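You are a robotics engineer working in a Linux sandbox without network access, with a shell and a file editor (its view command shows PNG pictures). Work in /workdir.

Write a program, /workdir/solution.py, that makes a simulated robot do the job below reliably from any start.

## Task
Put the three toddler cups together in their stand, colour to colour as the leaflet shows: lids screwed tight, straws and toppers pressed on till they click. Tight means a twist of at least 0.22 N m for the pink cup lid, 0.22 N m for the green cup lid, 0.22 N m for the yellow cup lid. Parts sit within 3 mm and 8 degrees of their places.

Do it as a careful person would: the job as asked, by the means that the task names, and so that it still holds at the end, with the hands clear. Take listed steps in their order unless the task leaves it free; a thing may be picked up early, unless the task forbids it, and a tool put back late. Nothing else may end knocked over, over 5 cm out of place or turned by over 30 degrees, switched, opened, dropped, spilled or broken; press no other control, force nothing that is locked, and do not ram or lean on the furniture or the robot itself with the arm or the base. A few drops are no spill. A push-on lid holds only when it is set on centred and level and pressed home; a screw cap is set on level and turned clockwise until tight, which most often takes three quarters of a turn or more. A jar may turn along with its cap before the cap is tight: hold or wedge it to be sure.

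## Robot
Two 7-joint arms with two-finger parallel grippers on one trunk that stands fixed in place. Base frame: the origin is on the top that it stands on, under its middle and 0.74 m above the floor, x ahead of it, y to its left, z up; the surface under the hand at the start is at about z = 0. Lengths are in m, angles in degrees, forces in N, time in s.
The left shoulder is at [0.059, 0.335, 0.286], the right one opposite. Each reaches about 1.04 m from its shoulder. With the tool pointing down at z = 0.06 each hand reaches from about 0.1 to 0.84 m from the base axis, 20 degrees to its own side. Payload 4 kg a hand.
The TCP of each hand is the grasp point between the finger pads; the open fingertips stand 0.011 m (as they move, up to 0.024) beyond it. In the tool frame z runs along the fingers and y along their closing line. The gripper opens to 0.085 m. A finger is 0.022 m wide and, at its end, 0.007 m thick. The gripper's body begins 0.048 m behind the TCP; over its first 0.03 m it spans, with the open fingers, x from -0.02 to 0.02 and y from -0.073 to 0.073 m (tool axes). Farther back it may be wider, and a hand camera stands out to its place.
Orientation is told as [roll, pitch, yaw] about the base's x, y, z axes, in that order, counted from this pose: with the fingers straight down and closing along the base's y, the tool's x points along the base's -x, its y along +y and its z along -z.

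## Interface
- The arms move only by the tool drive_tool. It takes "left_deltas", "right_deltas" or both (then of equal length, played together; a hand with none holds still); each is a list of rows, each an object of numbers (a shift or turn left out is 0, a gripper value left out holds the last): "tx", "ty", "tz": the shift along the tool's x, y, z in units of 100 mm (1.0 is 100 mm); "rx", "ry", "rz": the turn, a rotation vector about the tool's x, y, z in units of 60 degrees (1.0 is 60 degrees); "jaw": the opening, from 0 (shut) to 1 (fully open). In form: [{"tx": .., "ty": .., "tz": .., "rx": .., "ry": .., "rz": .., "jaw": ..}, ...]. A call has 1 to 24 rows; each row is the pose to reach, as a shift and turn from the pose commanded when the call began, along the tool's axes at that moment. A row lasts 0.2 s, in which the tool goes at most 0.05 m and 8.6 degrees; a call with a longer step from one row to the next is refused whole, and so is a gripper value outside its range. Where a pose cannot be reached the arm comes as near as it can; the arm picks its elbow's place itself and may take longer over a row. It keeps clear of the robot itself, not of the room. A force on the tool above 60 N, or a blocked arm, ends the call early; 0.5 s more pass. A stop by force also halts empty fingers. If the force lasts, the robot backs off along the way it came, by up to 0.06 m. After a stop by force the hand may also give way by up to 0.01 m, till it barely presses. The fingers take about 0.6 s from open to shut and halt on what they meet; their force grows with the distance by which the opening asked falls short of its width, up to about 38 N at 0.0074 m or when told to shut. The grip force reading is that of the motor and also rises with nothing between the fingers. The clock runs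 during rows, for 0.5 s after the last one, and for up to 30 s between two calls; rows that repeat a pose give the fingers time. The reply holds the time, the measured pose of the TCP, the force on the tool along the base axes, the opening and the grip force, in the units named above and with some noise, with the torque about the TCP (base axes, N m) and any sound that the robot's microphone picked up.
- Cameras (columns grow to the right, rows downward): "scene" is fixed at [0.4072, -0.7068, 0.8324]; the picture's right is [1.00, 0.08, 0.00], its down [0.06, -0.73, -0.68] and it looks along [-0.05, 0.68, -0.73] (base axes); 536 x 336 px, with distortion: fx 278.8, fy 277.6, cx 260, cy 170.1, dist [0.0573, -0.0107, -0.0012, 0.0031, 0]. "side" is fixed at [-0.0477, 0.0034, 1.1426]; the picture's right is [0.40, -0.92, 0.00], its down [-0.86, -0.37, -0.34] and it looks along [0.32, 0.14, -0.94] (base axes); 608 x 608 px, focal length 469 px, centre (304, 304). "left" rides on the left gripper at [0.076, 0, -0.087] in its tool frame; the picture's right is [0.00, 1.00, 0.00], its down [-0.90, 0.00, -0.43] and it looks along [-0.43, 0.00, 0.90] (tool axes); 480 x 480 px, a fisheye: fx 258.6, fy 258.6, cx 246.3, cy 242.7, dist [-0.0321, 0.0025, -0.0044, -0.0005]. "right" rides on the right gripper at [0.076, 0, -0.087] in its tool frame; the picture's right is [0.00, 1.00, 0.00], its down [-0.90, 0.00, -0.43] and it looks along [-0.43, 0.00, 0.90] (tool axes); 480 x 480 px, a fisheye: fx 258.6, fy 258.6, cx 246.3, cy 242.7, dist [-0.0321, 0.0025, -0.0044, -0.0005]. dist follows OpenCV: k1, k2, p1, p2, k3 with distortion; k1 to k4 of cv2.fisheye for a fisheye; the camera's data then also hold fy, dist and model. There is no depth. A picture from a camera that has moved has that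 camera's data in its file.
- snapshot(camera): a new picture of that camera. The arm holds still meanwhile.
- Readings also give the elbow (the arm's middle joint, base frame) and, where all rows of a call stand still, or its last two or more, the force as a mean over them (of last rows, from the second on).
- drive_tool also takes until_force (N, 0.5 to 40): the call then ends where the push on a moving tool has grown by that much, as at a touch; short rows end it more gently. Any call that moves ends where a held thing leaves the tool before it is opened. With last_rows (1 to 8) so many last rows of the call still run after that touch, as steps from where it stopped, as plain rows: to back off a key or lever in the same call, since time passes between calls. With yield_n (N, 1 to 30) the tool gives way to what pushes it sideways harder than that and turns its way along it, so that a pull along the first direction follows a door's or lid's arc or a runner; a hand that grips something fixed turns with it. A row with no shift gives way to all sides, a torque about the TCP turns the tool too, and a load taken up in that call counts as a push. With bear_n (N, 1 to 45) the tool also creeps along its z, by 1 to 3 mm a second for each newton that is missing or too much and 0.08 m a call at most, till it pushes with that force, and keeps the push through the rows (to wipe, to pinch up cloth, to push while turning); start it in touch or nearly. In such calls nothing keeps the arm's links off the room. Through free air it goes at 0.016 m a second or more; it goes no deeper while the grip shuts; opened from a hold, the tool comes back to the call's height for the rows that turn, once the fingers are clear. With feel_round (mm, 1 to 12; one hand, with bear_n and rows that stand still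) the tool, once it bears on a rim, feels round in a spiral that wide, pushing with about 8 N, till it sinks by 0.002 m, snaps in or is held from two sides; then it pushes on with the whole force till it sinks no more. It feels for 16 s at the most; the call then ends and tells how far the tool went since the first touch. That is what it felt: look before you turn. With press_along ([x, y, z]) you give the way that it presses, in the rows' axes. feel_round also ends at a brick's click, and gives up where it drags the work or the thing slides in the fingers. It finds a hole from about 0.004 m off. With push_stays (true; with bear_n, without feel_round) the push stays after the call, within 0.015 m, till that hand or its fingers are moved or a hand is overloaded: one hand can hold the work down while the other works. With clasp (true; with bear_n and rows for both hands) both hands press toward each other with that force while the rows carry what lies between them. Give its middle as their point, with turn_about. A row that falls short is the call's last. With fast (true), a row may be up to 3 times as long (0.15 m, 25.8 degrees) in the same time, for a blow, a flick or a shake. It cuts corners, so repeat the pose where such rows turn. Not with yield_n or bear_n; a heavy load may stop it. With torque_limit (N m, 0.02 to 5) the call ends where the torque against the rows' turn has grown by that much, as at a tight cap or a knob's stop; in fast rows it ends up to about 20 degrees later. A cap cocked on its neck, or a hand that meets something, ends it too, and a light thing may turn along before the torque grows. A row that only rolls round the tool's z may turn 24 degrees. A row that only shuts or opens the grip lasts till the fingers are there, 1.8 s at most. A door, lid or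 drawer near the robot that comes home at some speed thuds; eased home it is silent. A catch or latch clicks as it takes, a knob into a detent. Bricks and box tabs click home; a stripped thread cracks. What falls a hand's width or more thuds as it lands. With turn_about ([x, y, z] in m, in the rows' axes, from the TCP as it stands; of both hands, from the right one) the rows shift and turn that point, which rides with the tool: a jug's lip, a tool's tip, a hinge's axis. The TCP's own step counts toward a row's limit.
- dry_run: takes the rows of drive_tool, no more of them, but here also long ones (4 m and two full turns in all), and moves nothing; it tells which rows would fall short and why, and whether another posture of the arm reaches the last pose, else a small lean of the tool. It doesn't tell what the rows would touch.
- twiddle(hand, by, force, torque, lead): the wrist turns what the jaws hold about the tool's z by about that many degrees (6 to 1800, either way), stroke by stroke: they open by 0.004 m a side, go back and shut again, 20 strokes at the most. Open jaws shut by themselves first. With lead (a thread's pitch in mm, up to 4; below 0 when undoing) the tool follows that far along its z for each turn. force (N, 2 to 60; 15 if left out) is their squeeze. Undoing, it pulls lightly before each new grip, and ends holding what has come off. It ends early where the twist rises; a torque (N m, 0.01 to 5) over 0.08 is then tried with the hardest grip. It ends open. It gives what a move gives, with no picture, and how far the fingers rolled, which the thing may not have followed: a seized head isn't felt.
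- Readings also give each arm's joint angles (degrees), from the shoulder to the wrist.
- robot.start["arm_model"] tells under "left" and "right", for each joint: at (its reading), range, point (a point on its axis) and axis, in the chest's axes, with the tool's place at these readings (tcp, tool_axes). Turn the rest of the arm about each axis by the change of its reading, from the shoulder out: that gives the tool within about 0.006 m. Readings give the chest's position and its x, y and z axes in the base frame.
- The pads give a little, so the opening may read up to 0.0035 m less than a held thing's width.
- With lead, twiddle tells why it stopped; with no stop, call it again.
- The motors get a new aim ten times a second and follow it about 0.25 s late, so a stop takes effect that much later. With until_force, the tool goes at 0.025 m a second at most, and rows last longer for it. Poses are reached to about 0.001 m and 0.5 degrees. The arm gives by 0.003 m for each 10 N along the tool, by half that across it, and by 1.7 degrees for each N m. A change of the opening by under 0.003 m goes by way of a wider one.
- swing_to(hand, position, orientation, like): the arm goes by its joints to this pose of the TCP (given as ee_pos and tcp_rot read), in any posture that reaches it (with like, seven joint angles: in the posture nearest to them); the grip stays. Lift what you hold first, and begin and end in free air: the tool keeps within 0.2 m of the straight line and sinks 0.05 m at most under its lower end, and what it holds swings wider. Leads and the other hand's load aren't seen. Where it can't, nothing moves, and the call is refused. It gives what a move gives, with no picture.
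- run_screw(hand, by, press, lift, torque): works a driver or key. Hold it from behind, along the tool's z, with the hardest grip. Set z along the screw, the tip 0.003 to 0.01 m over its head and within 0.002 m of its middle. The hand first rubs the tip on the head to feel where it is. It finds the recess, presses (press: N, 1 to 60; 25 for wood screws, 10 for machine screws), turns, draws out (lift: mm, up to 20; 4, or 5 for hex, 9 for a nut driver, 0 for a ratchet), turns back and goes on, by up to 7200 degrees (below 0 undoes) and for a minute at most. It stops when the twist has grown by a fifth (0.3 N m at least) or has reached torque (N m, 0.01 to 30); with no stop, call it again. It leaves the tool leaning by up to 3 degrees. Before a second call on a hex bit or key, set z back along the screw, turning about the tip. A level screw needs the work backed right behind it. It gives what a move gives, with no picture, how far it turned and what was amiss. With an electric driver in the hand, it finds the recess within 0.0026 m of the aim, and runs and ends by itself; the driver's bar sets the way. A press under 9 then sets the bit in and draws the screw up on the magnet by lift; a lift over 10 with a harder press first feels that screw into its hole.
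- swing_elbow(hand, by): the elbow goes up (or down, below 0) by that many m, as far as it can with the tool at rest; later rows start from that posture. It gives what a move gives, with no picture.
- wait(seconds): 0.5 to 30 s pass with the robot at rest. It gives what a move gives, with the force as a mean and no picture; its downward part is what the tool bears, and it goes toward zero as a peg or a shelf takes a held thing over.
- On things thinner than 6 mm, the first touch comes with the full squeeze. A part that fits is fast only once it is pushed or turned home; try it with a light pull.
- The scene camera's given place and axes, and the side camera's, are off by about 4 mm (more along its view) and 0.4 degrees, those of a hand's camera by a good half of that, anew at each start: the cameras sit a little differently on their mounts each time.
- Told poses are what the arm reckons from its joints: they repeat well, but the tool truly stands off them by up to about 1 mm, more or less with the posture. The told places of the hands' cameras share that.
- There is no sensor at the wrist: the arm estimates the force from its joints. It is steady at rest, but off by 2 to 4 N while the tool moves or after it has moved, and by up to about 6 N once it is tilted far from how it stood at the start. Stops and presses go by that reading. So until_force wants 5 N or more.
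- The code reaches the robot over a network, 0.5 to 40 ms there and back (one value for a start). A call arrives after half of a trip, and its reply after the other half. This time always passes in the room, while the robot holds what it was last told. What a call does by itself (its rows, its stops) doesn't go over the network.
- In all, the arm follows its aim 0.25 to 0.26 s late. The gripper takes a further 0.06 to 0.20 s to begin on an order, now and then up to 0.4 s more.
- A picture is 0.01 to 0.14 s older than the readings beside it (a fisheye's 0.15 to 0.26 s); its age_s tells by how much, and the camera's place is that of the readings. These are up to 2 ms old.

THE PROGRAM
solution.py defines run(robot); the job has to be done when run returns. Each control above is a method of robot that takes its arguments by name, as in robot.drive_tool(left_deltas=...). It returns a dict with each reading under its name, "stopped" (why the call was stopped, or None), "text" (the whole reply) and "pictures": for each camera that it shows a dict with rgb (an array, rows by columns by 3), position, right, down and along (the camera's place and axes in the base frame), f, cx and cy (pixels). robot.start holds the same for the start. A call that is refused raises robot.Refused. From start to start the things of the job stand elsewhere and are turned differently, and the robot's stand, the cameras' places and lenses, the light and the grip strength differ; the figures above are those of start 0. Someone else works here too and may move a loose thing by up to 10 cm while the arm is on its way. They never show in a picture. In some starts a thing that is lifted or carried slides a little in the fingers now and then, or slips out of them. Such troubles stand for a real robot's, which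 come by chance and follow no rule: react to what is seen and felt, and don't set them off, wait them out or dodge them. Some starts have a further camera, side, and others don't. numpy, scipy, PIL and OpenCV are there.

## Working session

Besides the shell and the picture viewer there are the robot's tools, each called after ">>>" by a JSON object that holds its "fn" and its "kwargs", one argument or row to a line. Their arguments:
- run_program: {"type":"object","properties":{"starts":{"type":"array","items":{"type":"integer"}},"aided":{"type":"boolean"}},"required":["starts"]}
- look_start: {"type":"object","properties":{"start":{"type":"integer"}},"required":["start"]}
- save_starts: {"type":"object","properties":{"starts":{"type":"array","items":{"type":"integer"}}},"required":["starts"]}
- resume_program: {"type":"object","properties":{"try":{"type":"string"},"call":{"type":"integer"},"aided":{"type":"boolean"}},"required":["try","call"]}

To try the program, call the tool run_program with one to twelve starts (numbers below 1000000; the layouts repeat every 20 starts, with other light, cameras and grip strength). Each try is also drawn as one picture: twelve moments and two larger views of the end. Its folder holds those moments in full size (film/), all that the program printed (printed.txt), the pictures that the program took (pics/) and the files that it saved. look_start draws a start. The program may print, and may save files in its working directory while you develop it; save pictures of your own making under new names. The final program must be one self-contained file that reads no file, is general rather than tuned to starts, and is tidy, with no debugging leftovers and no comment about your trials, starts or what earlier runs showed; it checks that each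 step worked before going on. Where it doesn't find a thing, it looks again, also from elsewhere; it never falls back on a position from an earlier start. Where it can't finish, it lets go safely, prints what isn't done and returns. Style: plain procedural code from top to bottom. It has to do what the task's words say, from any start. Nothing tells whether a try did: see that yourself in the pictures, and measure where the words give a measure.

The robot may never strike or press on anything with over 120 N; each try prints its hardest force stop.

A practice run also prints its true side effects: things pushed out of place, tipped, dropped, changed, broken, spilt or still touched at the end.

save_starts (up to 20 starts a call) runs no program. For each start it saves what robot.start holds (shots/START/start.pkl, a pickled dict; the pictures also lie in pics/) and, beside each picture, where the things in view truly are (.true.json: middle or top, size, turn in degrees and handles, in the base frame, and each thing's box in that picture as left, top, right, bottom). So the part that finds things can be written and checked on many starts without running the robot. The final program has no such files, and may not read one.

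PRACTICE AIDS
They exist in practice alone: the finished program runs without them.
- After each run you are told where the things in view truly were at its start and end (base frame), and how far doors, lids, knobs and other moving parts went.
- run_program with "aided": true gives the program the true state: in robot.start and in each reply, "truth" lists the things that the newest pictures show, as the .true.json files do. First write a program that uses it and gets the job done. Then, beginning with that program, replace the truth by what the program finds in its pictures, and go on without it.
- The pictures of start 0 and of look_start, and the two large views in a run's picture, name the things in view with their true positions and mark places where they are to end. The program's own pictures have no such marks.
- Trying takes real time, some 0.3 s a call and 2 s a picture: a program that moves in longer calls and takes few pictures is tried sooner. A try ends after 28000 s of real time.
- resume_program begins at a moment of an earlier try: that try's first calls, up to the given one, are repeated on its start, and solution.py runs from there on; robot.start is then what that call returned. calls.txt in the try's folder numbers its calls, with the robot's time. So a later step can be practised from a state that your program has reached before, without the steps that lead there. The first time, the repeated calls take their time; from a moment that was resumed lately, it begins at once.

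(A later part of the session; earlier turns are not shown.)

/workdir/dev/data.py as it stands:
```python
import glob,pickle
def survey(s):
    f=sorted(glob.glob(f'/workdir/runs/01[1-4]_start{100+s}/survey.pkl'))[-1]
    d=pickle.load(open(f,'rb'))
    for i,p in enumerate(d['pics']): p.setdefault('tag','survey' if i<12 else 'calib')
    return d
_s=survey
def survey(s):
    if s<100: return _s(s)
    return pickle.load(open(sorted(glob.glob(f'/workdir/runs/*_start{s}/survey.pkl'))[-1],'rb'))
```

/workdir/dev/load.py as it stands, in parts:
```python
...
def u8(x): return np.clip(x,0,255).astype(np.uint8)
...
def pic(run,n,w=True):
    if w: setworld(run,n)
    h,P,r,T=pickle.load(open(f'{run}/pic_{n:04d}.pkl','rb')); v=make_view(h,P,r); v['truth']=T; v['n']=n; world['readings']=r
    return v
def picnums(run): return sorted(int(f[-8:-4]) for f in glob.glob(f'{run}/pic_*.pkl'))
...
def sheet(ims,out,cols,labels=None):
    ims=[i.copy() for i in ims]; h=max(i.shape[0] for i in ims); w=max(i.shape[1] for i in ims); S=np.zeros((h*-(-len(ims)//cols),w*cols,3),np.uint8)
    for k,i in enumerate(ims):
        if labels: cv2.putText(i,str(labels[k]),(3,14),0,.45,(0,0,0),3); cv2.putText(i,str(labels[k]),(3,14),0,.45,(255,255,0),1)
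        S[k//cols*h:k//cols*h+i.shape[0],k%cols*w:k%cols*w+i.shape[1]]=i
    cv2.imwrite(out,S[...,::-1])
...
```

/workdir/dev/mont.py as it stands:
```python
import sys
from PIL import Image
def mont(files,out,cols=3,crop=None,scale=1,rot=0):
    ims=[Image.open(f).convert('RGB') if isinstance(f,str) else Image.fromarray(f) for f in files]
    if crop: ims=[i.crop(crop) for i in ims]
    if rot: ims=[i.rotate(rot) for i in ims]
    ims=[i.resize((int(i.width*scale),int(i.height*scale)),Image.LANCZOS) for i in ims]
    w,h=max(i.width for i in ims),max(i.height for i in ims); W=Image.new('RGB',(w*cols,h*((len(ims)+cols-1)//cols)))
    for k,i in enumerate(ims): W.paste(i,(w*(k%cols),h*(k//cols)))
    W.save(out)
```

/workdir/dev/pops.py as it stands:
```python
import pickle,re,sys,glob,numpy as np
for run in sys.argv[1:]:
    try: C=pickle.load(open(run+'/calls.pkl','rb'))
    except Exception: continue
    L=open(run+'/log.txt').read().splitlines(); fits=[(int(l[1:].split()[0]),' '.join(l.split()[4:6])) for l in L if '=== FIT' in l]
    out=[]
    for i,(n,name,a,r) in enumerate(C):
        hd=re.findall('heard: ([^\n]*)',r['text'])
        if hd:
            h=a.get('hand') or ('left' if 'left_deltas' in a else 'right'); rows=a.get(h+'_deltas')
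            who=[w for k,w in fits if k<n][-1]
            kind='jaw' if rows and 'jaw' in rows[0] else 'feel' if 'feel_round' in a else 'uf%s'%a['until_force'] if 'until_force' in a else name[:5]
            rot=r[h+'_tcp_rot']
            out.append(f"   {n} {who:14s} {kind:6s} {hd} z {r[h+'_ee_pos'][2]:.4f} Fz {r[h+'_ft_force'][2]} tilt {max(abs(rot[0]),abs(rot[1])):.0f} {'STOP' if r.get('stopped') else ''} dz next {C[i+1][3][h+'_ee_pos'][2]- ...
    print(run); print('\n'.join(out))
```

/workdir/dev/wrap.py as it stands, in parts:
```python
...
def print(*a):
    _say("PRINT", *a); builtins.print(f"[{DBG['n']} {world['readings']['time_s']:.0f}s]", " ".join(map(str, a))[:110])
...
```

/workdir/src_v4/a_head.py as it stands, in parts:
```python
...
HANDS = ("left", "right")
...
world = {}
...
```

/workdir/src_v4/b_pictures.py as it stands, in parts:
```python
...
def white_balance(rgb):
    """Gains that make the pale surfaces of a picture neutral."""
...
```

```bash
cd /workdir; python3 dev/pops.py runs/023_* | cut -c1-150; cat dev/load.py
```

```text
runs/023_start300
   115 green cup      jaw    ['thud'] z 0.2361 Fz -2.0 tilt 7  dz next -0.0001 F next -1.9
   212 green seal     jaw    ['thud'] z 0.1693 Fz -1.0 tilt 5  dz next 0.0000 F next -1.0
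   419 green straw    jaw    ['thud'] z 0.1519 Fz -0.9 tilt 10  dz next 0.0000 F next -0.9
   497 green straw    drive  ['snap'] z 0.1753 Fz 4.1 tilt 15  dz next -0.0011 F next 0.2
   522 green topper   jaw    ['thud'] z 0.2011 Fz 0.2 tilt 2  dz next 0.0000 F next -0.1
   595 green topper   drive  ['snap'] z 0.2085 Fz 3.8 tilt 0  dz next -0.0014 F next 2.2
runs/023_start302
   76 pink boot      jaw    ['thud'] z 0.1420 Fz 0.4 tilt 17  dz next 0.0000 F next 0.7
   172 pink cup       jaw    ['thud'] z 0.2447 Fz -1.8 tilt 15  dz next 0.0000 F next -1.6
   489 pink straw     drive  ['snap'] z 0.1736 Fz 4.0 tilt 0  dz next -0.0012 F next 0.3
   514 pink topper    jaw    ['thud'] z 0.1709 Fz -0.1 tilt 15  dz next 0.0000 F next -0.1
   630 pink topper    drive  ['snap'] z 0.2004 Fz -2.7 tilt 75  dz next 0.0000 F next -3.1
   631 pink topper    drive  ['pop'] z 0.2004 Fz -3.1 tilt 75  dz next -0.0003 F next -3.4
   652 pink straw     jaw    ['snap'] z 0.1616 Fz -2.9 tilt 60  dz next -0.0001 F next -2.7
runs/023_start304
   74 pink boot      jaw    ['thud'] z 0.1345 Fz -1.4 tilt 15  dz next 0.0000 F next -1.3
   171 pink cup       jaw    ['thud'] z 0.1885 Fz 0.8 tilt 17  dz next 0.0000 F next 0.7
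   542 pink straw     jaw    ['thud'] z 0.1612 Fz -0.4 tilt 22  dz next 0.0000 F next -0.6
   672 pink straw     drive  ['snap'] z 0.1698 Fz 2.3 tilt 60  dz next -0.0005 F next 1.4
   714 pink topper    drive  ['snap'] z 0.2096 Fz 1.1 tilt 15  dz next -0.0004 F next 0.7
   716 pink topper    drive  ['pop'] z 0.2094 Fz -0.9 tilt 15  dz next 0.0006 F next 1.1
   739 pink straw     drive  ['snap'] z 0.1594 Fz 2.6 tilt 60  dz next 0.0000 F next -2.3
runs/023_start305
   74 pink boot      jaw    ['thud'] z 0.1257 Fz -0.1 tilt 6  dz next -0.0001 F next 0.3
   527 pink straw     swing  ['thud'] z 0.1701 Fz -1.2 tilt 16 STOP dz next -0.0001 F next -1.7
   627 pink straw     drive  ['snap'] z 0.1764 Fz 19.8 tilt 0  dz next 0.0003 F next -0.1
   652 pink topper    jaw    ['thud'] z 0.2101 Fz -1.8 tilt 10  dz next 0.0000 F next -1.8
   733 pink topper    drive  ['snap'] z 0.2078 Fz 2.0 tilt 45  dz next -0.0005 F next 0.7
runs/023_start307

runs/023_start310
   84 pink boot      jaw    ['thud'] z 0.1516 Fz -0.4 tilt 14  dz next 0.0000 F next -0.6
   496 pink straw     drive  ['snap'] z 0.1736 Fz 1.8 tilt 0  dz next -0.0013 F next -0.4
   540 pink topper    drive  ['snap'] z 0.2068 Fz 1.5 tilt 0  dz next 0.0000 F next 0.8
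   541 pink topper    drive  ['pop'] z 0.2068 Fz 0.8 tilt 0  dz next -0.0005 F next 2.7
   562 pink straw     jaw    ['snap'] z 0.1613 Fz -0.9 tilt 60  dz next -0.0002 F next -1.2
runs/023_start311
   75 green boot     jaw    ['thud'] z 0.1950 Fz 0.4 tilt 21  dz next 0.0000 F next 0.2
   585 green straw    jaw    ['thud'] z 0.1684 Fz -1.5 tilt 22  dz next 0.0000 F next -1.6
   675 green straw    drive  ['snap'] z 0.1751 Fz 3.5 tilt 15  dz next -0.0009 F next -0.6
   716 green topper   drive  ['snap'] z 0.2076 Fz 1.3 tilt 0  dz next -0.0006 F next 0.9
runs/023_start314
   74 green boot     jaw    ['thud'] z 0.1314 Fz 0.1 tilt 15  dz next -0.0001 F next 0.4
   155 green boot     swing  ['thud'] z 0.2703 Fz 1.4 tilt 0  dz next 0.0001 F next 1.2
   627 green straw    drive  ['snap'] z 0.1734 Fz 7.9 tilt 45  dz next -0.0014 F next 3.2
   773 green topper   drive  ['snap'] z 0.2000 Fz 1.7 tilt 75  dz next 0.0001 F next 2.1
   774 green topper   drive  ['pop'] z 0.2001 Fz 2.1 tilt 75  dz next 0.0001 F next 4.1
   793 green straw    jaw    ['snap'] z 0.1611 Fz -1.1 tilt 60  dz next 0.0000 F next -0.9
runs/023_start317
   74 green boot     jaw    ['thud'] z 0.1381 Fz 0.4 tilt 7  dz next 0.0001 F next 0.3
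   353 green lid      jaw    ['thud'] z 0.1499 Fz -0.2 tilt 0  dz next 0.0000 F next -0.3
   522 green straw    jaw    ['thud'] z 0.2120 Fz 0.5 tilt 11  dz next 0.0000 F next 0.7
   670 green straw    drive  ['snap'] z 0.1733 Fz 2.1 tilt 0  dz next -0.0014 F next 0.1
   709 green topper   drive  ['snap'] z 0.2068 Fz 1.7 tilt 0  dz next -0.0004 F next 2.5
   710 green topper   drive  ['pop'] z 0.2064 Fz 2.5 tilt 0  dz next 0.0001 F next 0.8
   732 green straw    drive  ['snap'] z 0.1609 Fz 1.8 tilt 60  dz next -0.0012 F next -0.3
import sys,glob,pickle,time; sys.path.insert(0,'/workdir/dev')
for f in sorted(glob.glob('/workdir/src/*.py')): exec(compile(open(f).read(),f,'exec'))
from mont import mont
from data import survey
np.set_printoptions(precision=4,suppress=True,linewidth=170)
def load_views(s):
    d=survey(s); world.clear(); world['mount']={h:np.zeros(6) for h in HANDS}
    world['gains']={h:np.median([white_balance(p['rgb']) for p in d['pics'] if p['hand']==h and p['tag']=='survey'],0).astype(np.float32) for h in HANDS}
    V=[]; world['lever']={h:np.array([0,-.031,-.1112]) for h in HANDS}
    for p in d['pics']:
        h=p['hand']
        if h+'_ee_pos' not in p['read']:
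            M=np.array([[0,1,0],[-.90267,0,-.43034],[-.43034,0,.90267]]); A=camera_axes(p)
            p['read']={h+'_ee_pos':p['position']-world['lever'][h]@A,h+'_tcp_rot':Rotation.from_matrix(A.T@M@FINGERS_DOWN).as_euler('xyz',degrees=True),h+'_width':.085}
        v=make_view(p['hand'],p,p['read']); v['tag']=p['tag']; v['read']=p['read']; V.append(v)
    return d,V
def u8(x): return np.clip(x,0,255).astype(np.uint8)
def rect(v,o,ex,ey,w,h,res,gain=1,step=None):
    a,b=np.meshgrid(np.arange(int(w/res)+1)*res-w/2,np.arange(int(h/res)+1)*res-h/2)
    X=np.array(o,float)+a[...,None]*np.array(ex)+b[...,None]*np.array(ey)
    im=u8(cv2.remap(v['rgb'].astype(np.float32),project(v,X).astype(np.float32),None,cv2.INTER_CUBIC)*gain).copy()
    if step:
        o2=im.copy()
        for k in range(-int(w/2/step),int(w/2/step)+1):
            x=int(round((k*step+w/2)/res)); cv2.line(o2,(x,0),(x,im.shape[0]),(0,0,255) if k else (255,0,0),1); cv2.putText(im,str(int(round(k*step*1000))),(x+2,12),0,0.35,(255,0,0))
        for k in range(-int(h/2/step),int(h/2/step)+1):
            y=int(round((k*step+h/2)/res)); cv2.line(o2,(0,y),(im.shape[1],y),(0,0,255) if k else (255,0,0),1); cv2.putText(im,str(int(round(-k*step*1000))),(2,y-2),0,0.35,(255,0,0))
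        im=cv2.addWeighted(im,0.7,o2,0.3,0)
    return im
def calibrated(s):
    d,V=load_views(s); world['stand']=find_stand([v for v in V if v['tag']=='survey'])
    for h in HANDS:
        R=[v for v in V if v['hand']==h]
        if any(v['tag']=='calib' for v in R): calibrate(h,R)
    return d,V
def cloud(V):
    sift=cv2.SIFT_create(contrastThreshold=.015); F=[sift.detectAndCompute(cv2.resize(u8(v['rgb']),None,fx=2,fy=2),u8(cv2.resize(v['clear'],None,fx=2,fy=2))) for v in V]; out=[]
    def rays(v,px):
        n=(px-v['centre'])/v['focal']; rd=norm(n); t=rd.copy(); k=v['dist']
        for _ in range(8): t=rd/(1+t**2*(k[0]+t**2*(k[1]+t**2*(k[2]+t**2*k[3]))))
        return np.c_[n/rd[:,None]*np.sin(t)[:,None],np.cos(t)]@v['axes']
    for i in range(len(V)):
        for j in range(i):
            if not .05<norm(V[i]['eye']-V[j]['eye'])<.3: continue
            M=[m for m,n in cv2.BFMatcher().knnMatch(F[i][1],F[j][1],k=2) if m.distance<.7*n.distance]
            if not M: continue
            a=rays(V[i],np.array([F[i][0][m.queryIdx].pt for m in M])/2-.25); b=rays(V[j],np.array([F[j][0][m.trainIdx].pt for m in M])/2-.25)
            w=V[j]['eye']-V[i]['eye']; n=np.cross(a,b); t=np.sum(np.cross(w,b)*n,1)/np.sum(n*n,1); ok=(np.abs(unit(n)@w)<.0015)&(t>0)&(norm(n)>.15)
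            out.append((V[i]['eye']+a*t[:,None])[ok])
    return np.concatenate(out)
def overlay(v,items,size=None,n=260,gain=1,c=None):
    kind,pose=items[0][:2]; c=middle_of(kind,pose) if c is None else c; uv=project(v,c); half=(size or max(length_of(kind),.06)*1.35)/2/norm(c-v['eye'])*v['focal'][0]; k=n/2/half
    M=np.array([[k,0,n/2-k*uv[0]],[0,k,n/2-k*uv[1]]]); im=u8(cv2.warpAffine(v['rgb'].astype(np.float32)*gain,M,(n,n),flags=cv2.INTER_CUBIC)).copy()
    for it in items:
        p,nm,b=outline(it[0],it[1],v,*it[2:])
        for q,bb in zip(project(v,p),b):
            x,y=M@[*q,1]
            if abs(x)<1e4 and abs(y)<1e4: cv2.circle(im,(int(round(x*16)),int(round(y*16))),12,(0,0,255) if bb else (255,0,0),-1,cv2.LINE_AA,4)
    return im
def kind_of(name):
    for k,n in (('boot','boot'),('cup','toddler'),('seal','seal'),('lid','lid'),('straw','drinking'),('topper','topper')):
        if n in name: break
    else: return None,None
    c=[c for c in COLOURS if c in name]+[{'r':'pink','f':'green','c':'yellow'}.get(name[0])]
    return k,c[0]
def loadpic(f,h='right'):
    P=pickle.load(open(f,'rb')); world.setdefault('mount',{h:np.zeros(6) for h in HANDS}); world['gains']={h:white_balance(P['rgb']).astype(np.float32)}; return make_view(P,h)
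import re,os
def wfile(run,n):
    fs=sorted(glob.glob(f'{run}/world_*.pkl')); ok=[f for f in fs if int(re.search(r'world_(\d+)',f).group(1))<=n]
    return (ok or fs)[-1 if ok else 0]
def setworld(run,n):
    world.clear(); world.update(pickle.load(open(wfile(run,n),'rb')))
def pic(run,n,w=True):
    if w: setworld(run,n)
    h,P,r,T=pickle.load(open(f'{run}/pic_{n:04d}.pkl','rb')); v=make_view(h,P,r); v['truth']=T; v['n']=n; world['readings']=r
    return v
def picnums(run): return sorted(int(f[-8:-4]) for f in glob.glob(f'{run}/pic_*.pkl'))
def truth_of(v,kind,near):
    T=[t for t in v['truth'] or [] if kind_of(t['name'])[0]==kind]
    t=min(T,key=lambda t:norm(np.array(t['centre'])-near),default=None)
    return t if t and norm(np.array(t['centre'])-near)<.04 else None
def sheet(ims,out,cols,labels=None):
    ims=[i.copy() for i in ims]; h=max(i.shape[0] for i in ims); w=max(i.shape[1] for i in ims); S=np.zeros((h*-(-len(ims)//cols),w*cols,3),np.uint8)
    for k,i in enumerate(ims):
        if labels: cv2.putText(i,str(labels[k]),(3,14),0,.45,(0,0,0),3); cv2.putText(i,str(labels[k]),(3,14),0,.45,(255,255,0),1)
        S[k//cols*h:k//cols*h+i.shape[0],k%cols*w:k%cols*w+i.shape[1]]=i
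    cv2.imwrite(out,S[...,::-1])
def survey_of(name):
    """views, truth"""
    if isinstance(name,int):
        d,V=load_views(name); V=[v for v in V if v['tag']=='survey']; world['stand']=find_stand(V); find_room(V); T=d['truth']
    else:
        first=int(re.search(r'world_(\d+)',sorted(glob.glob(name+'/world_*'))[0]).group(1))
        N=[n for n in picnums(name) if n<=first]; V=[pic(name,n) for n in N]; T={}
        for v in V:
            for t in v['truth'] or []: T[t['name'],round(t['centre'][0],2),round(t['centre'][1],2)]=t
        T=list(T.values()); V=V[:12]
    world['parts']=[dict(kind=k,colour=c,pose=None,seated=False,holder=None) for k in STEPS for c in COLOURS]
    return V,T
```

```bash
cd /workdir; export OMP_NUM_THREADS=1 OPENBLAS_NUM_THREADS=1; cat src/b_pictures.py; cat > dev/a1.py <<'E'
exec(open('dev/load.py').read())
run='runs/023_start307'; N=picnums(run)[:12]; ims=[]; L=[]
for n in [N[1],N[7],N[8]]:
    v=pic(run,n); ims+= [v['picture']['rgb'] if 'picture' in v else v['rgb'], u8(v['rgb']), u8(np.dstack([v['pale']]*3))]; L+=[n,'bal','pale']
print(world['gains'])
sheet(ims,'v/a1.png',3,L)
E
python3 dev/a1.py
```

```text
# ---------------------------------------------------------------- pictures

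def ramp(value, low, high):
    return np.clip((value - low) / (high - low), 0, 1)


def white_balance(rgb):
    """Gains that make the pale surfaces of a picture neutral."""
    px = rgb[::3, ::3].reshape(-1, 3).astype(np.float32)
    top, low = px.max(1), px.min(1)
    pale = px[(low > 120) & (top < 250) & (top - low < .2 * top)]
    if len(pale) < 200:
        return np.ones(3, np.float32)
    return np.median(pale[:, 1:2] / pale, 0)


def camera_axes(picture):
    u, _, v = np.linalg.svd(np.array([picture["right"], picture["down"], picture["along"]]))
    return u @ v


def tool_pose(hand, readings=None):
    readings = readings or world["readings"]
    turned = Rotation.from_euler("xyz", readings[hand + "_tcp_rot"], degrees=True).as_matrix()
    return np.array(readings[hand + "_ee_pos"]), turned @ FINGERS_DOWN


def packed(image, kind=np.uint8):
    """An image of values about 0 to 1, stored as whole numbers to save memory."""
    return np.round(255. * image).astype(kind)


def clear_of_hand(view, soft):
    """The pixels that show neither the hand itself nor the rim of the lens."""
    dark = (soft.max(-1) < 62) & (np.ptp(soft, axis=-1) < 28)
    labels, _ = ndimage.label(cv2.morphologyEx(dark.astype(np.uint8), cv2.MORPH_OPEN, np.ones((3, 3))))
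    rim = np.unique(np.r_[labels[0], labels[-1], labels[:, 0], labels[:, -1]])
    hidden = cv2.morphologyEx(np.isin(labels, rim[rim > 0]).astype(np.uint8), cv2.MORPH_CLOSE, np.ones((9, 9)))
    tcp, axes = tool_pose(view["hand"], view["readings"])
    opening = view["readings"][view["hand"] + "_width"]
    for side in (1, -1):
        pad = np.array([(x, side * (opening / 2 + y), fingertip(opening) - z)
                        for x in (-PAD_HALF, PAD_HALF) for y in (0, .007) for z in (0, .02, .04)])
        cv2.fillConvexPoly(hidden, cv2.convexHull(np.round(project(view, tcp + pad @ axes.T)).astype(np.int32)), 1)
    hidden[norm(np.indices(hidden.shape).transpose(1, 2, 0) - view["centre"][::-1]) > view["focal"][0]] = 1
    hidden[[0, -1]] = hidden[:, [0, -1]] = 1
    return packed(1 - cv2.dilate(hidden, np.ones((5, 5))))


def make_view(hand, picture, readings):
    """A hand-camera picture with its pose, colour masks and edge directions."""
    axes, rgb = camera_axes(picture), picture["rgb"] * world["gains"][hand]
    view = {"hand": hand, "picture": picture, "readings": readings, "rgb": packed(rgb / 255, np.int16),
            "told": (readings[hand + "_ee_pos"] + world["lever"][hand] @ axes, axes), "dist": picture["dist"],
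            "focal": np.array([picture["f"], picture["fy"]]), "centre": np.array([picture["cx"], picture["cy"]])}
    remount(view, world["mount"][hand])
    soft = cv2.GaussianBlur(rgb, (0, 0), .7)
    view["clear"] = clear_of_hand(view, soft)

    r, g, b = np.moveaxis(soft, -1, 0) / (soft.max(-1) + 25)
    view["pale"] = packed(ramp(np.ptp([r, g, b], axis=0), .3, .15) * ramp(soft.max(-1), 70, 100))
    glare = ramp(picture["rgb"][..., 0].astype(np.float32), 235, 252) * ramp(g - b, .42, .32)
    r = np.where(glare > 0, np.maximum(r, g + glare * (g - b)), r)
    pink = ramp(np.minimum(r - g, r - g - 1.6 * (g - b)), .06, .14)
    yellow = ramp(g - b - 1.75 * (r - g), -.01, .08) * ramp(r - g, -.03, 0) * ramp(g - b, .14, .22)
    green = ramp(np.minimum(g - r, 1.5 * (g - b)), .04, .12)
    wood = ramp(r - g, .04, .08) * ramp(g - b, .07, .12) * (1 - yellow) * (1 - pink)
    view.update(pink=packed(pink), green=packed(green), yellow=packed(yellow), wood=packed(wood))

    log = np.log(soft + 30)
    gx, gy = cv2.Sobel(log, -1, 1, 0) / 8, cv2.Sobel(log, -1, 0, 1) / 8
    strength = (gx * gx + gy * gy).sum(-1) + .016 ** 2
    edges = np.dstack([(gx * gx - gy * gy).sum(-1), 2 * (gx * gy).sum(-1)])
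    edges *= ((view["clear"] > 0) / strength)[..., None]
    view["edges"] = packed(edges, np.int16)
    view["soft edges"] = packed(1.3 * cv2.GaussianBlur(edges, (0, 0), 1.3), np.int16)
    return view


def remount(view, error):
    """Corrects the told camera pose by its mounting error (shift, turn; camera axes)."""
    position, axes = view["told"]
    view["eye"] = position + error[:3] @ axes
    view["axes"] = Rotation.from_rotvec(error[3:]).as_matrix() @ axes


def project(view, points):
    c = ((points - view["eye"]) @ view["axes"].T).astype(np.float32)
    radius = np.hypot(c[..., 0], c[..., 1]) + 1e-9
    theta = np.arctan2(radius, c[..., 2])
    t2, k = theta * theta, view["dist"]
    scale = theta * (1 + t2 * (k[0] + t2 * (k[1] + t2 * (k[2] + t2 * k[3])))) / radius
    scale = np.where(theta > 1.2, 1e5, scale)
    return c[..., :2] * scale[..., None] * view["focal"] + view["centre"]


def sample(image, pixels):
    flat = pixels.reshape(-1, 2).astype(np.float32)
    padded = np.resize(flat, (-(-len(flat) // 512), 512, 2))
    values = cv2.remap(image, padded, None, cv2.INTER_LINEAR) / np.float32(1 if image.dtype.kind == "f" else 255)
    return values.reshape(-1, *image.shape[2:])[:len(flat)].reshape(pixels.shape[:-1] + image.shape[2:])


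def behind_leaflet(eye, points):
    if "leaflet" not in world:
        return np.zeros(points.shape[:-1], bool)
    foot = at_height(world["leaflet"], 0)
    near, far = (eye - foot) @ LEAFLET_FACE, (points - foot) @ LEAFLET_FACE
    crossing = eye - foot + (near / (near - far + 1e-9))[..., None] * (points - eye)
    return (near * far < 0) & (np.abs(crossing[..., 1]) < LEAFLET_HALF) & (crossing[..., 2] < LEAFLET_TOP)


def merged(views, image_of, grid):
    """What the views show at the points of a grid, as a mean that favours cameras straight above."""
    total, weight = np.zeros(grid.shape[:2], np.float32), np.full(grid.shape[:2], 1e-4, np.float32)
    for view in views:
        image = image_of(view)
        for rows in np.array_split(np.arange(len(grid)), 8):
            points = grid[rows]
            pixels = project(view, points)
            w = sample(view["clear"], pixels) * unit(view["eye"] - points)[..., 2] ** 6
            w *= ~behind_leaflet(view["eye"], points)
            total[rows] += w * sample(image, pixels)
            weight[rows] += w
    return total / weight


def peaks(score, size, count):
    """Indices of the highest local maxima."""
    found = np.argwhere(score == ndimage.maximum_filter(score, size))
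    return found[np.argsort(-score[tuple(found.T)])[:count]]


{'left': array([0.9765, 1.    , 1.0225], dtype=float32), 'right': array([1., 1., 1.], dtype=float32)}
```

View /workdir/v/a1.png

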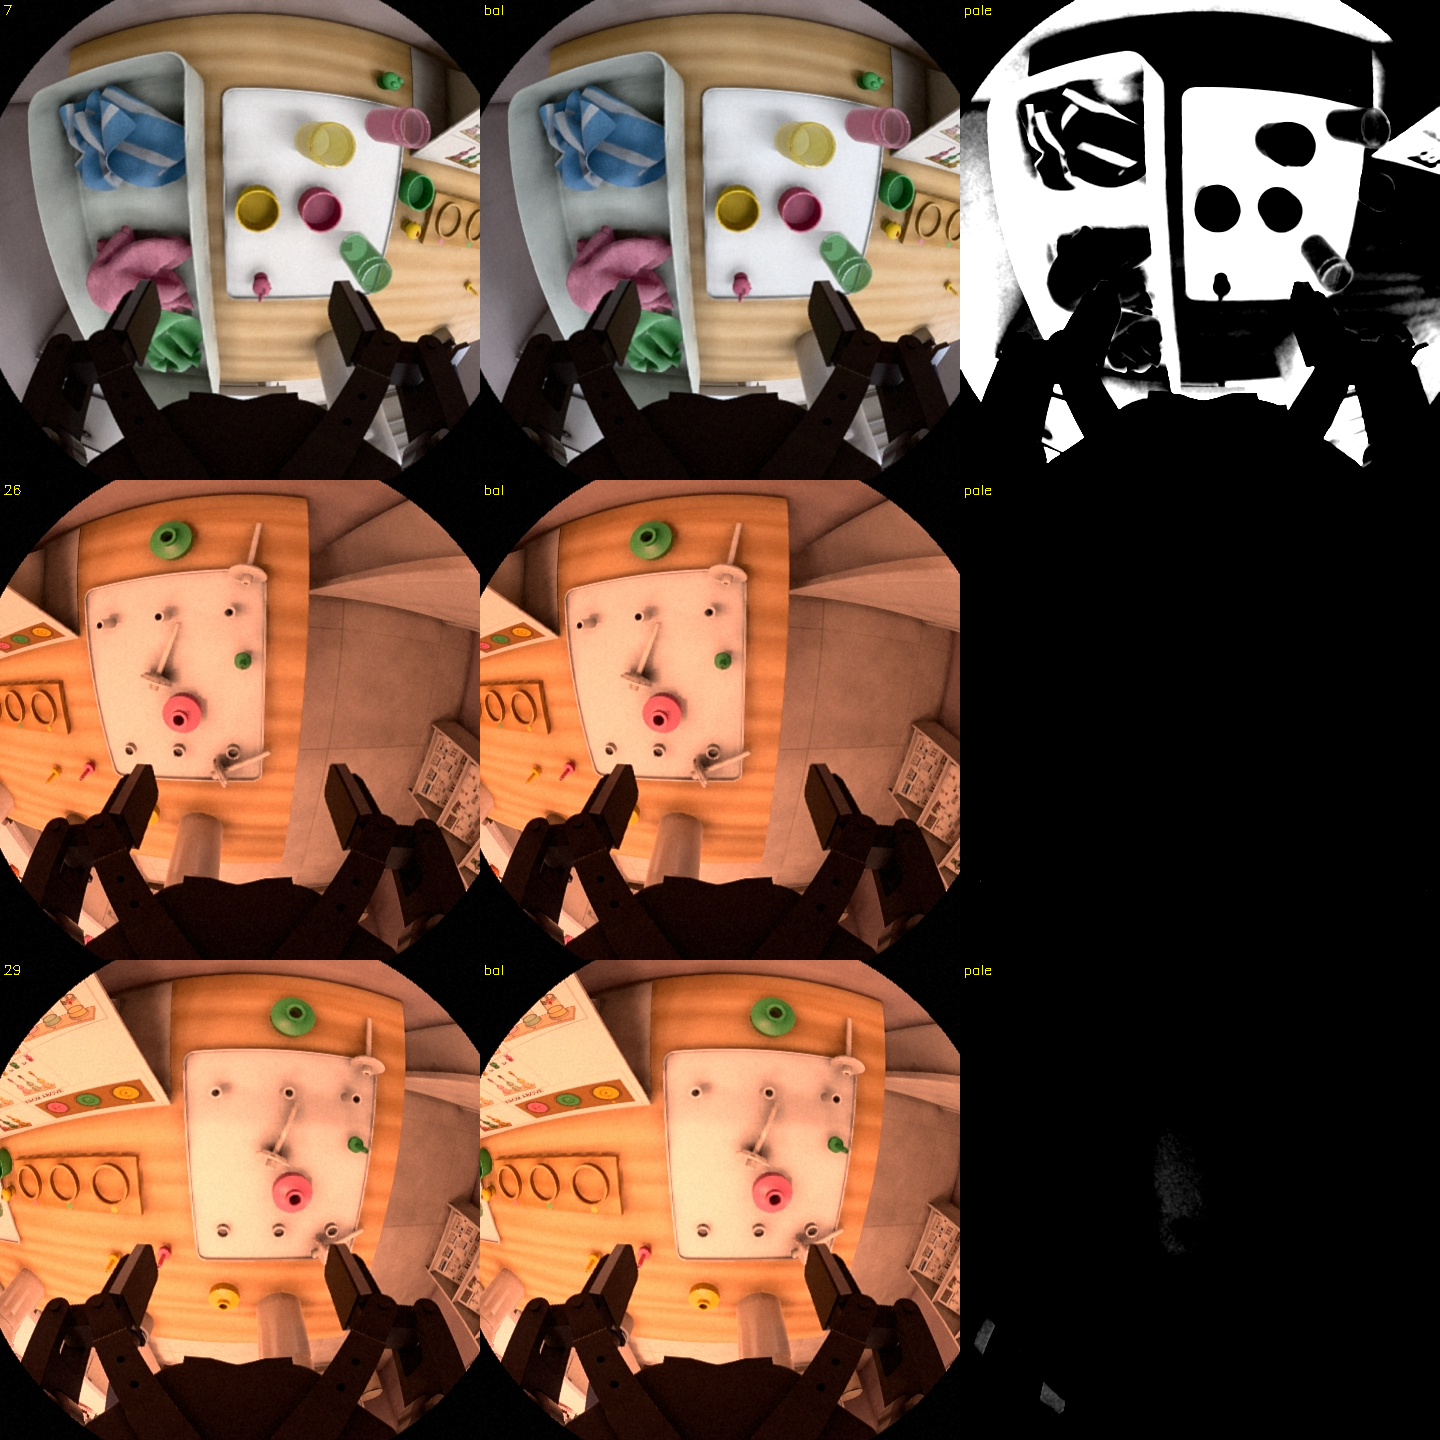

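>>> {"fn": "save_starts", "kwargs": {
  "starts": [1000,1001,1002,1003,1004,1005,1006,1007,1008,1009,1010,1011,1012,1013,1014,1015,1016,1017,1018,1019]
}}

```text
shots/1000: start.pkl, pics/000_scene.true.json, pics/000_right.true.json, pics/000_left.true.json, pics/000_side.true.json
shots/1001: start.pkl, pics/000_scene.true.json, pics/000_right.true.json, pics/000_left.true.json, pics/000_side.true.json
shots/1002: start.pkl, pics/000_scene.true.json, pics/000_right.true.json, pics/000_left.true.json, pics/000_side.true.json
shots/1003: start.pkl, pics/000_scene.true.json, pics/000_right.true.json, pics/000_left.true.json, pics/000_side.true.json
shots/1004: start.pkl, pics/000_scene.true.json, pics/000_right.true.json, pics/000_left.true.json, pics/000_side.true.json
shots/1005: start.pkl, pics/000_scene.true.json, pics/000_right.true.json, pics/000_left.true.json, pics/000_side.true.json
shots/1006: start.pkl, pics/000_scene.true.json, pics/000_right.true.json, pics/000_left.true.json, pics/000_side.true.json
shots/1007: start.pkl, pics/000_scene.true.json, pics/000_right.true.json, pics/000_left.true.json, pics/000_side.true.json
shots/1008: start.pkl, pics/000_scene.true.json, pics/000_right.true.json, pics/000_left.true.json, pics/000_side.true.json
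shots/1009: start.pkl, pics/000_scene.true.json, pics/000_right.true.json, pics/000_left.true.json, pics/000_side.true.json
shots/1010: start.pkl, pics/000_scene.true.json, pics/000_right.true.json, pics/000_left.true.json, pics/000_side.true.json
shots/1011: start.pkl, pics/000_scene.true.json, pics/000_right.true.json, pics/000_left.true.json, pics/000_side.true.json
shots/1012: start.pkl, pics/000_scene.true.json, pics/000_right.true.json, pics/000_left.true.json, pics/000_side.true.json
shots/1013: start.pkl, pics/000_scene.true.json, pics/000_right.true.json, pics/000_left.true.json, pics/000_side.true.json
shots/1014: start.pkl, pics/000_scene.true.json, pics/000_right.true.json, pics/000_left.true.json, pics/000_side.true.json
shots/1015: start.pkl, pics/000_scene.true.json, pics/000_right.true.json, pics/000_left.true.json, pics/000_side.true.json
shots/1016: start.pkl, pics/000_scene.true.json, pics/000_right.true.json, pics/000_left.true.json, pics/000_side.true.json
shots/1017: start.pkl, pics/000_scene.true.json, pics/000_right.true.json, pics/000_left.true.json, pics/000_side.true.json
shots/1018: start.pkl, pics/000_scene.true.json, pics/000_right.true.json, pics/000_left.true.json, pics/000_side.true.json
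shots/1019: start.pkl, pics/000_scene.true.json, pics/000_right.true.json, pics/000_left.true.json, pics/000_side.true.json
```

```bash
cd /workdir; ls shots | wc -l; ls shots/1000 shots/1000/pics
```

```text
40
shots/1000:
pics
start.pkl

shots/1000/pics:
000_left.json
000_left.png
000_left.true.json
000_right.json
000_right.png
000_right.true.json
000_scene.json
000_scene.png
000_scene.true.json
000_side.json
000_side.png
000_side.true.json
```

```bash
cd /workdir; ls shots | wc -l; df -h /workdir | tail -1
```

```text
40
/dev/vda        252G  8.0G   74G  10% /
```

>>> {"fn": "save_starts", "kwargs": {
  "starts": [1020,1021,1022,1023,1024,1025,1026,1027,1028,1029,1030,1031,1032,1033,1034,1035,1036,1037,1038,1039]
}}

```text
shots/1020: start.pkl, pics/000_scene.true.json, pics/000_right.true.json, pics/000_left.true.json, pics/000_side.true.json
shots/1021: start.pkl, pics/000_scene.true.json, pics/000_right.true.json, pics/000_left.true.json, pics/000_side.true.json
shots/1022: start.pkl, pics/000_scene.true.json, pics/000_right.true.json, pics/000_left.true.json, pics/000_side.true.json
shots/1023: start.pkl, pics/000_scene.true.json, pics/000_right.true.json, pics/000_left.true.json, pics/000_side.true.json
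shots/1024: start.pkl, pics/000_scene.true.json, pics/000_right.true.json, pics/000_left.true.json, pics/000_side.true.json
shots/1025: start.pkl, pics/000_scene.true.json, pics/000_right.true.json, pics/000_left.true.json, pics/000_side.true.json
shots/1026: start.pkl, pics/000_scene.true.json, pics/000_right.true.json, pics/000_left.true.json, pics/000_side.true.json
shots/1027: start.pkl, pics/000_scene.true.json, pics/000_right.true.json, pics/000_left.true.json, pics/000_side.true.json
shots/1028: start.pkl, pics/000_scene.true.json, pics/000_right.true.json, pics/000_left.true.json, pics/000_side.true.json
shots/1029: start.pkl, pics/000_scene.true.json, pics/000_right.true.json, pics/000_left.true.json, pics/000_side.true.json
shots/1030: start.pkl, pics/000_scene.true.json, pics/000_right.true.json, pics/000_left.true.json, pics/000_side.true.json
shots/1031: start.pkl, pics/000_scene.true.json, pics/000_right.true.json, pics/000_left.true.json, pics/000_side.true.json
shots/1032: start.pkl, pics/000_scene.true.json, pics/000_right.true.json, pics/000_left.true.json, pics/000_side.true.json
shots/1033: start.pkl, pics/000_scene.true.json, pics/000_right.true.json, pics/000_left.true.json, pics/000_side.true.json
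shots/1034: start.pkl, pics/000_scene.true.json, pics/000_right.true.json, pics/000_left.true.json, pics/000_side.true.json
shots/1035: start.pkl, pics/000_scene.true.json, pics/000_right.true.json, pics/000_left.true.json, pics/000_side.true.json
shots/1036: start.pkl, pics/000_scene.true.json, pics/000_right.true.json, pics/000_left.true.json, pics/000_side.true.json
shots/1037: start.pkl, pics/000_scene.true.json, pics/000_right.true.json, pics/000_left.true.json, pics/000_side.true.json
shots/1038: start.pkl, pics/000_scene.true.json, pics/000_right.true.json, pics/000_left.true.json, pics/000_side.true.json
shots/1039: start.pkl, pics/000_scene.true.json, pics/000_right.true.json, pics/000_left.true.json, pics/000_side.true.json
```

```bash
cd /workdir; export OMP_NUM_THREADS=1 OPENBLAS_NUM_THREADS=1; cat > dev/a2.py <<'E'
exec(open('dev/load.py').read())
ims=[];L=[]
for s in range(1000,1040):
    for h in HANDS:
        rgb=cv2.imread(f'shots/{s}/pics/000_{h}.png')[...,::-1]
        g=white_balance(rgb)
        ims.append(cv2.resize(rgb,(160,160),interpolation=cv2.INTER_AREA)); L.append(f'{s%100}{h[0]} {g[0]:.2f} {g[2]:.2f}')
sheet(ims,'v/a2.png',10,L)
E
python3 dev/a2.py
```

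```text
(no output)
```

View /workdir/v/a2.png

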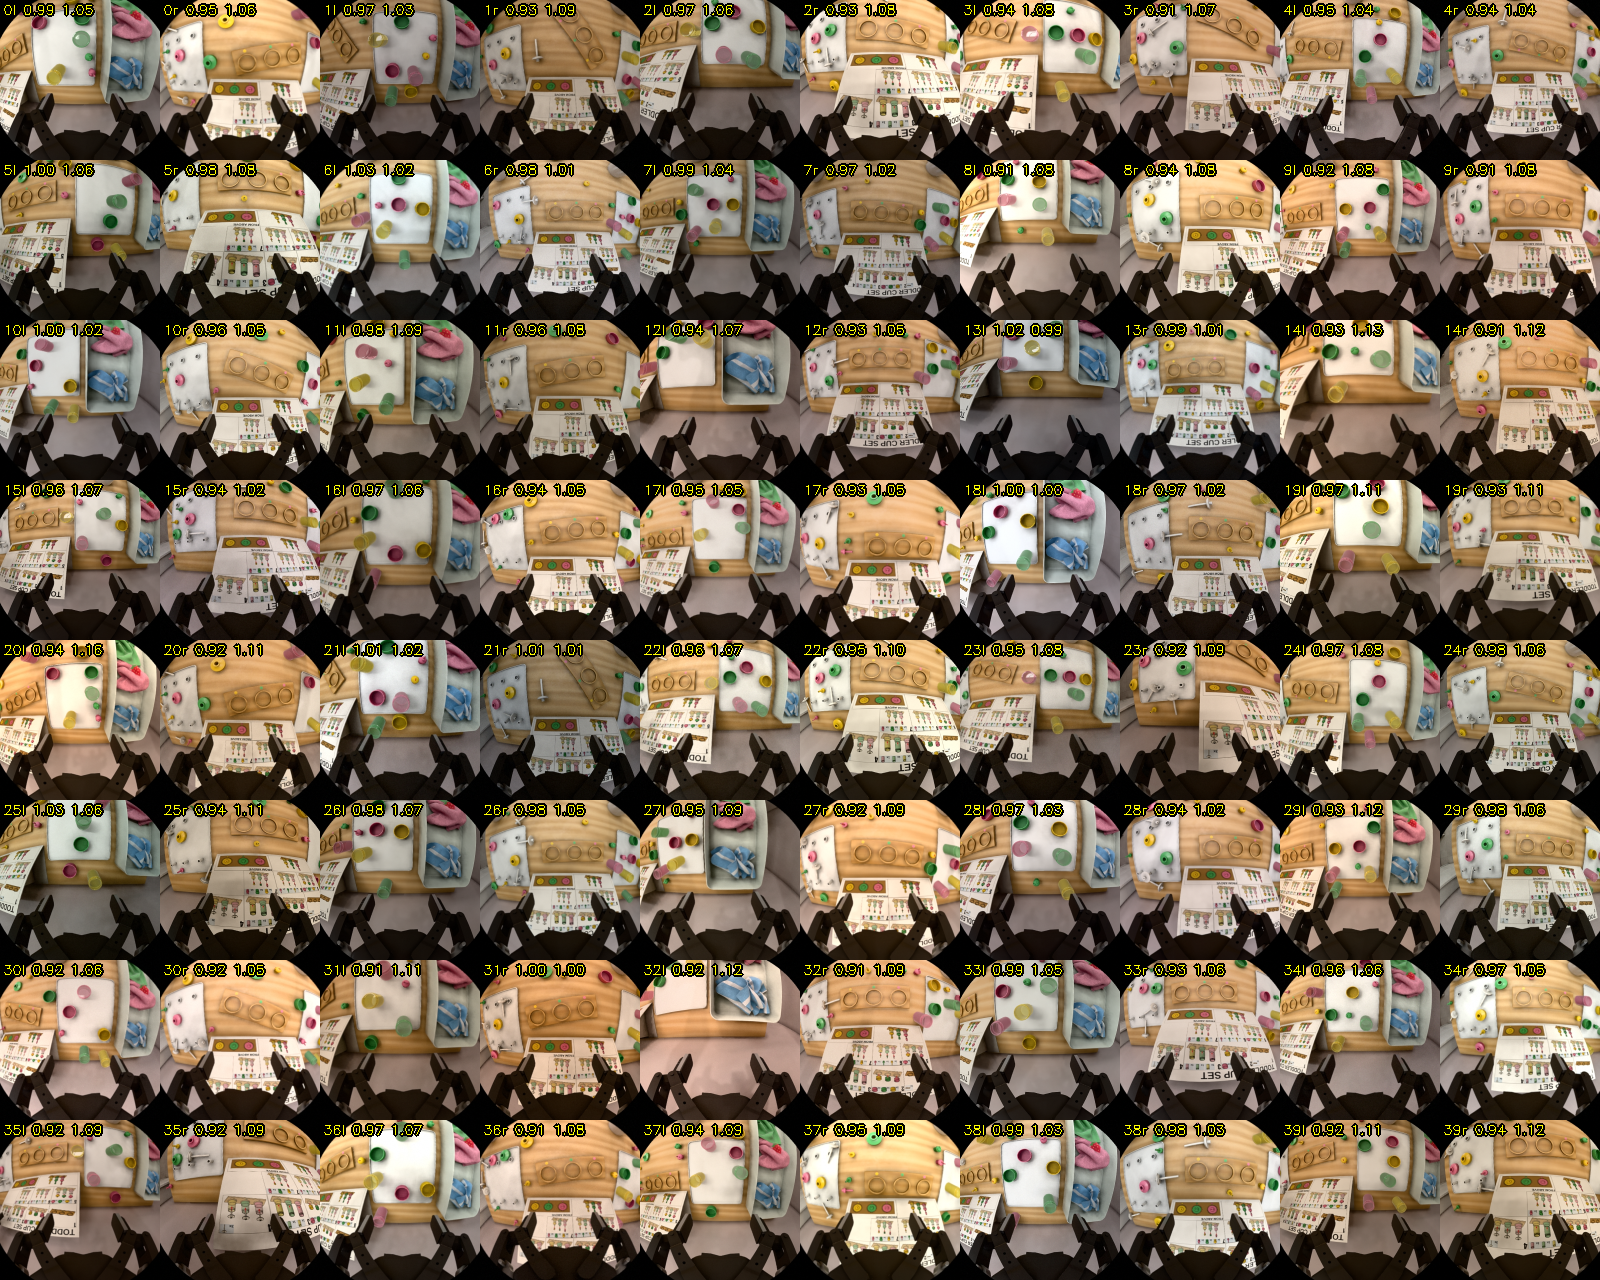

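```bash
cd /workdir; export OMP_NUM_THREADS=1 OPENBLAS_NUM_THREADS=1; cat > dev/a3.py <<'E'
exec(open('dev/load.py').read())
ims=[];L=[]
run='runs/023_start307'
for n in picnums(run):
    h,P,r,T=pickle.load(open(f'{run}/pic_{n:04d}.pkl','rb'))
    if h=='right' and len(ims)<40 and (n<60 or n%3==0):
        ims.append(cv2.resize(P['rgb'],(200,200),interpolation=cv2.INTER_AREA)); L.append(f'{n}{h[0]} {r["time_s"]:.0f}')
print(os.listdir(run+'/pics')[:6])
for h in HANDS:
    f=f'{run}/pics/000_{h}.png'
    if os.path.exists(f): ims.append(cv2.resize(cv2.imread(f)[...,::-1],(200,200),interpolation=cv2.INTER_AREA)); L.append('start '+h)
sheet(ims,'v/a3.png',7,L)
for run in sorted(glob.glob('runs/0[12][3689]_*')):
    fs=sorted(glob.glob(run+'/world_*'))
    if fs: print(run,{h:g.round(2).tolist() for h,g in pickle.load(open(fs[0],'rb'))['gains'].items()})
E
python3 dev/a3.py | cut -c1-170 | sed 's/0000000[0-9]*//g; s/99999[0-9]*/9/g'
```

```text
['265_left.png', '573_right.png', '162_left.png', '123_left.png', '352_right.json', '527_right.json']
runs/016_start0 {'left': [1.029, 1.0, 1.019], 'right': [0.9900000095367432, 1.0, 1.0]}
runs/016_start2 {'left': [1.039, 1.0, 1.029], 'right': [0.9900000095367432, 1.0, 1.029]}
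runs/016_start4 {'left': [1.019, 1.0, 1.0], 'right': [1.0, 1.0, 0.9200000166893005]}
runs/016_start7 {'left': [0.9900000095367432, 1.0, 1.029], 'right': [0.949, 1.0, 1.0800000429153442]}
runs/018_start10 {'left': [0.9800000190734863, 1.0, 1.0800000429153442], 'right': [0.949, 1.0, 1.0700000524520874]}
runs/018_start11 {'left': [0.959, 1.0, 1.059], 'right': [0.9100000262260437, 1.0, 1.039]}
runs/018_start12 {'left': [0.959, 1.0, 1.059], 'right': [0.949, 1.0, 1.019]}
runs/018_start14 {'left': [0.939, 1.0, 1.090000033378601], 'right': [0.89, 1.0, 1.090000033378601]}
runs/018_start17 {'left': [0.939, 1.0, 1.090000033378601], 'right': [0.9200000166893005, 1.0, 1.039]}
runs/018_start3 {'left': [1.0, 1.0, 1.0800000429153442], 'right': [0.949, 1.0, 1.049]}
runs/018_start5 {'left': [0.9100000262260437, 1.0, 1.100000023841858], 'right': [0.9100000262260437, 1.0, 1.0800000429153442]}
runs/018_start8 {'left': [1.0, 1.0, 1.059], 'right': [0.9700000286102295, 1.0, 1.100000023841858]}
runs/019_start201 {'left': [0.949, 1.0, 1.0800000429153442], 'right': [0.9800000190734863, 1.0, 1.049]}
runs/019_start203 {'left': [0.939, 1.0, 1.1200000047683716], 'right': [0.9300000071525574, 1.0, 1.1200000047683716]}
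runs/019_start206 {'left': [0.9100000262260437, 1.0, 1.0800000429153442], 'right': [0.889, 1.0, 1.090000033378601]}
runs/019_start208 {'left': [0.9200000166893005, 1.0, 1.100000023841858], 'right': [0.949, 1.0, 1.0800000429153442]}
runs/019_start209 {'left': [0.949, 1.0, 1.049], 'right': [0.939, 1.0, 1.059]}
runs/019_start213 {'left': [1.039, 1.0, 1.029], 'right': [0.9900000095367432, 1.0, 1.039]}
runs/019_start215 {'left': [0.959, 1.0, 1.0700000524520874], 'right': [0.949, 1.0, 1.0800000429153442]}
runs/019_start216 {'left': [0.9200000166893005, 1.0, 1.0800000429153442], 'right': [0.959, 1.0, 1.049]}
runs/019_start218 {'left': [0.9300000071525574, 1.0, 1.1100000143051147], 'right': [0.949, 1.0, 1.1100000143051147]}
runs/019_start219 {'left': [0.9800000190734863, 1.0, 1.059], 'right': [0.9700000286102295, 1.0, 1.049]}
runs/023_start300 {'left': [0.9300000071525574, 1.0, 1.0700000524520874], 'right': [0.949, 1.0, 1.059]}
runs/023_start302 {'left': [0.949, 1.0, 1.059], 'right': [0.939, 1.0, 1.0700000524520874]}
runs/023_start304 {'left': [0.959, 1.0, 1.049], 'right': [0.959, 1.0, 1.0700000524520874]}
runs/023_start305 {'left': [0.959, 1.0, 1.039], 'right': [0.939, 1.0, 1.039]}
runs/023_start307 {'left': [0.9800000190734863, 1.0, 1.019], 'right': [1.0, 1.0, 1.0]}
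runs/023_start310 {'left': [0.9800000190734863, 1.0, 1.100000023841858], 'right': [0.949, 1.0, 1.0800000429153442]}
runs/023_start311 {'left': [0.9800000190734863, 1.0, 1.049], 'right': [0.939, 1.0, 1.059]}
runs/023_start314 {'left': [0.9800000190734863, 1.0, 1.059], 'right': [0.9800000190734863, 1.0, 1.049]}
runs/023_start317 {'left': [0.9900000095367432, 1.0, 1.059], 'right': [0.949, 1.0, 1.0700000524520874]}
```

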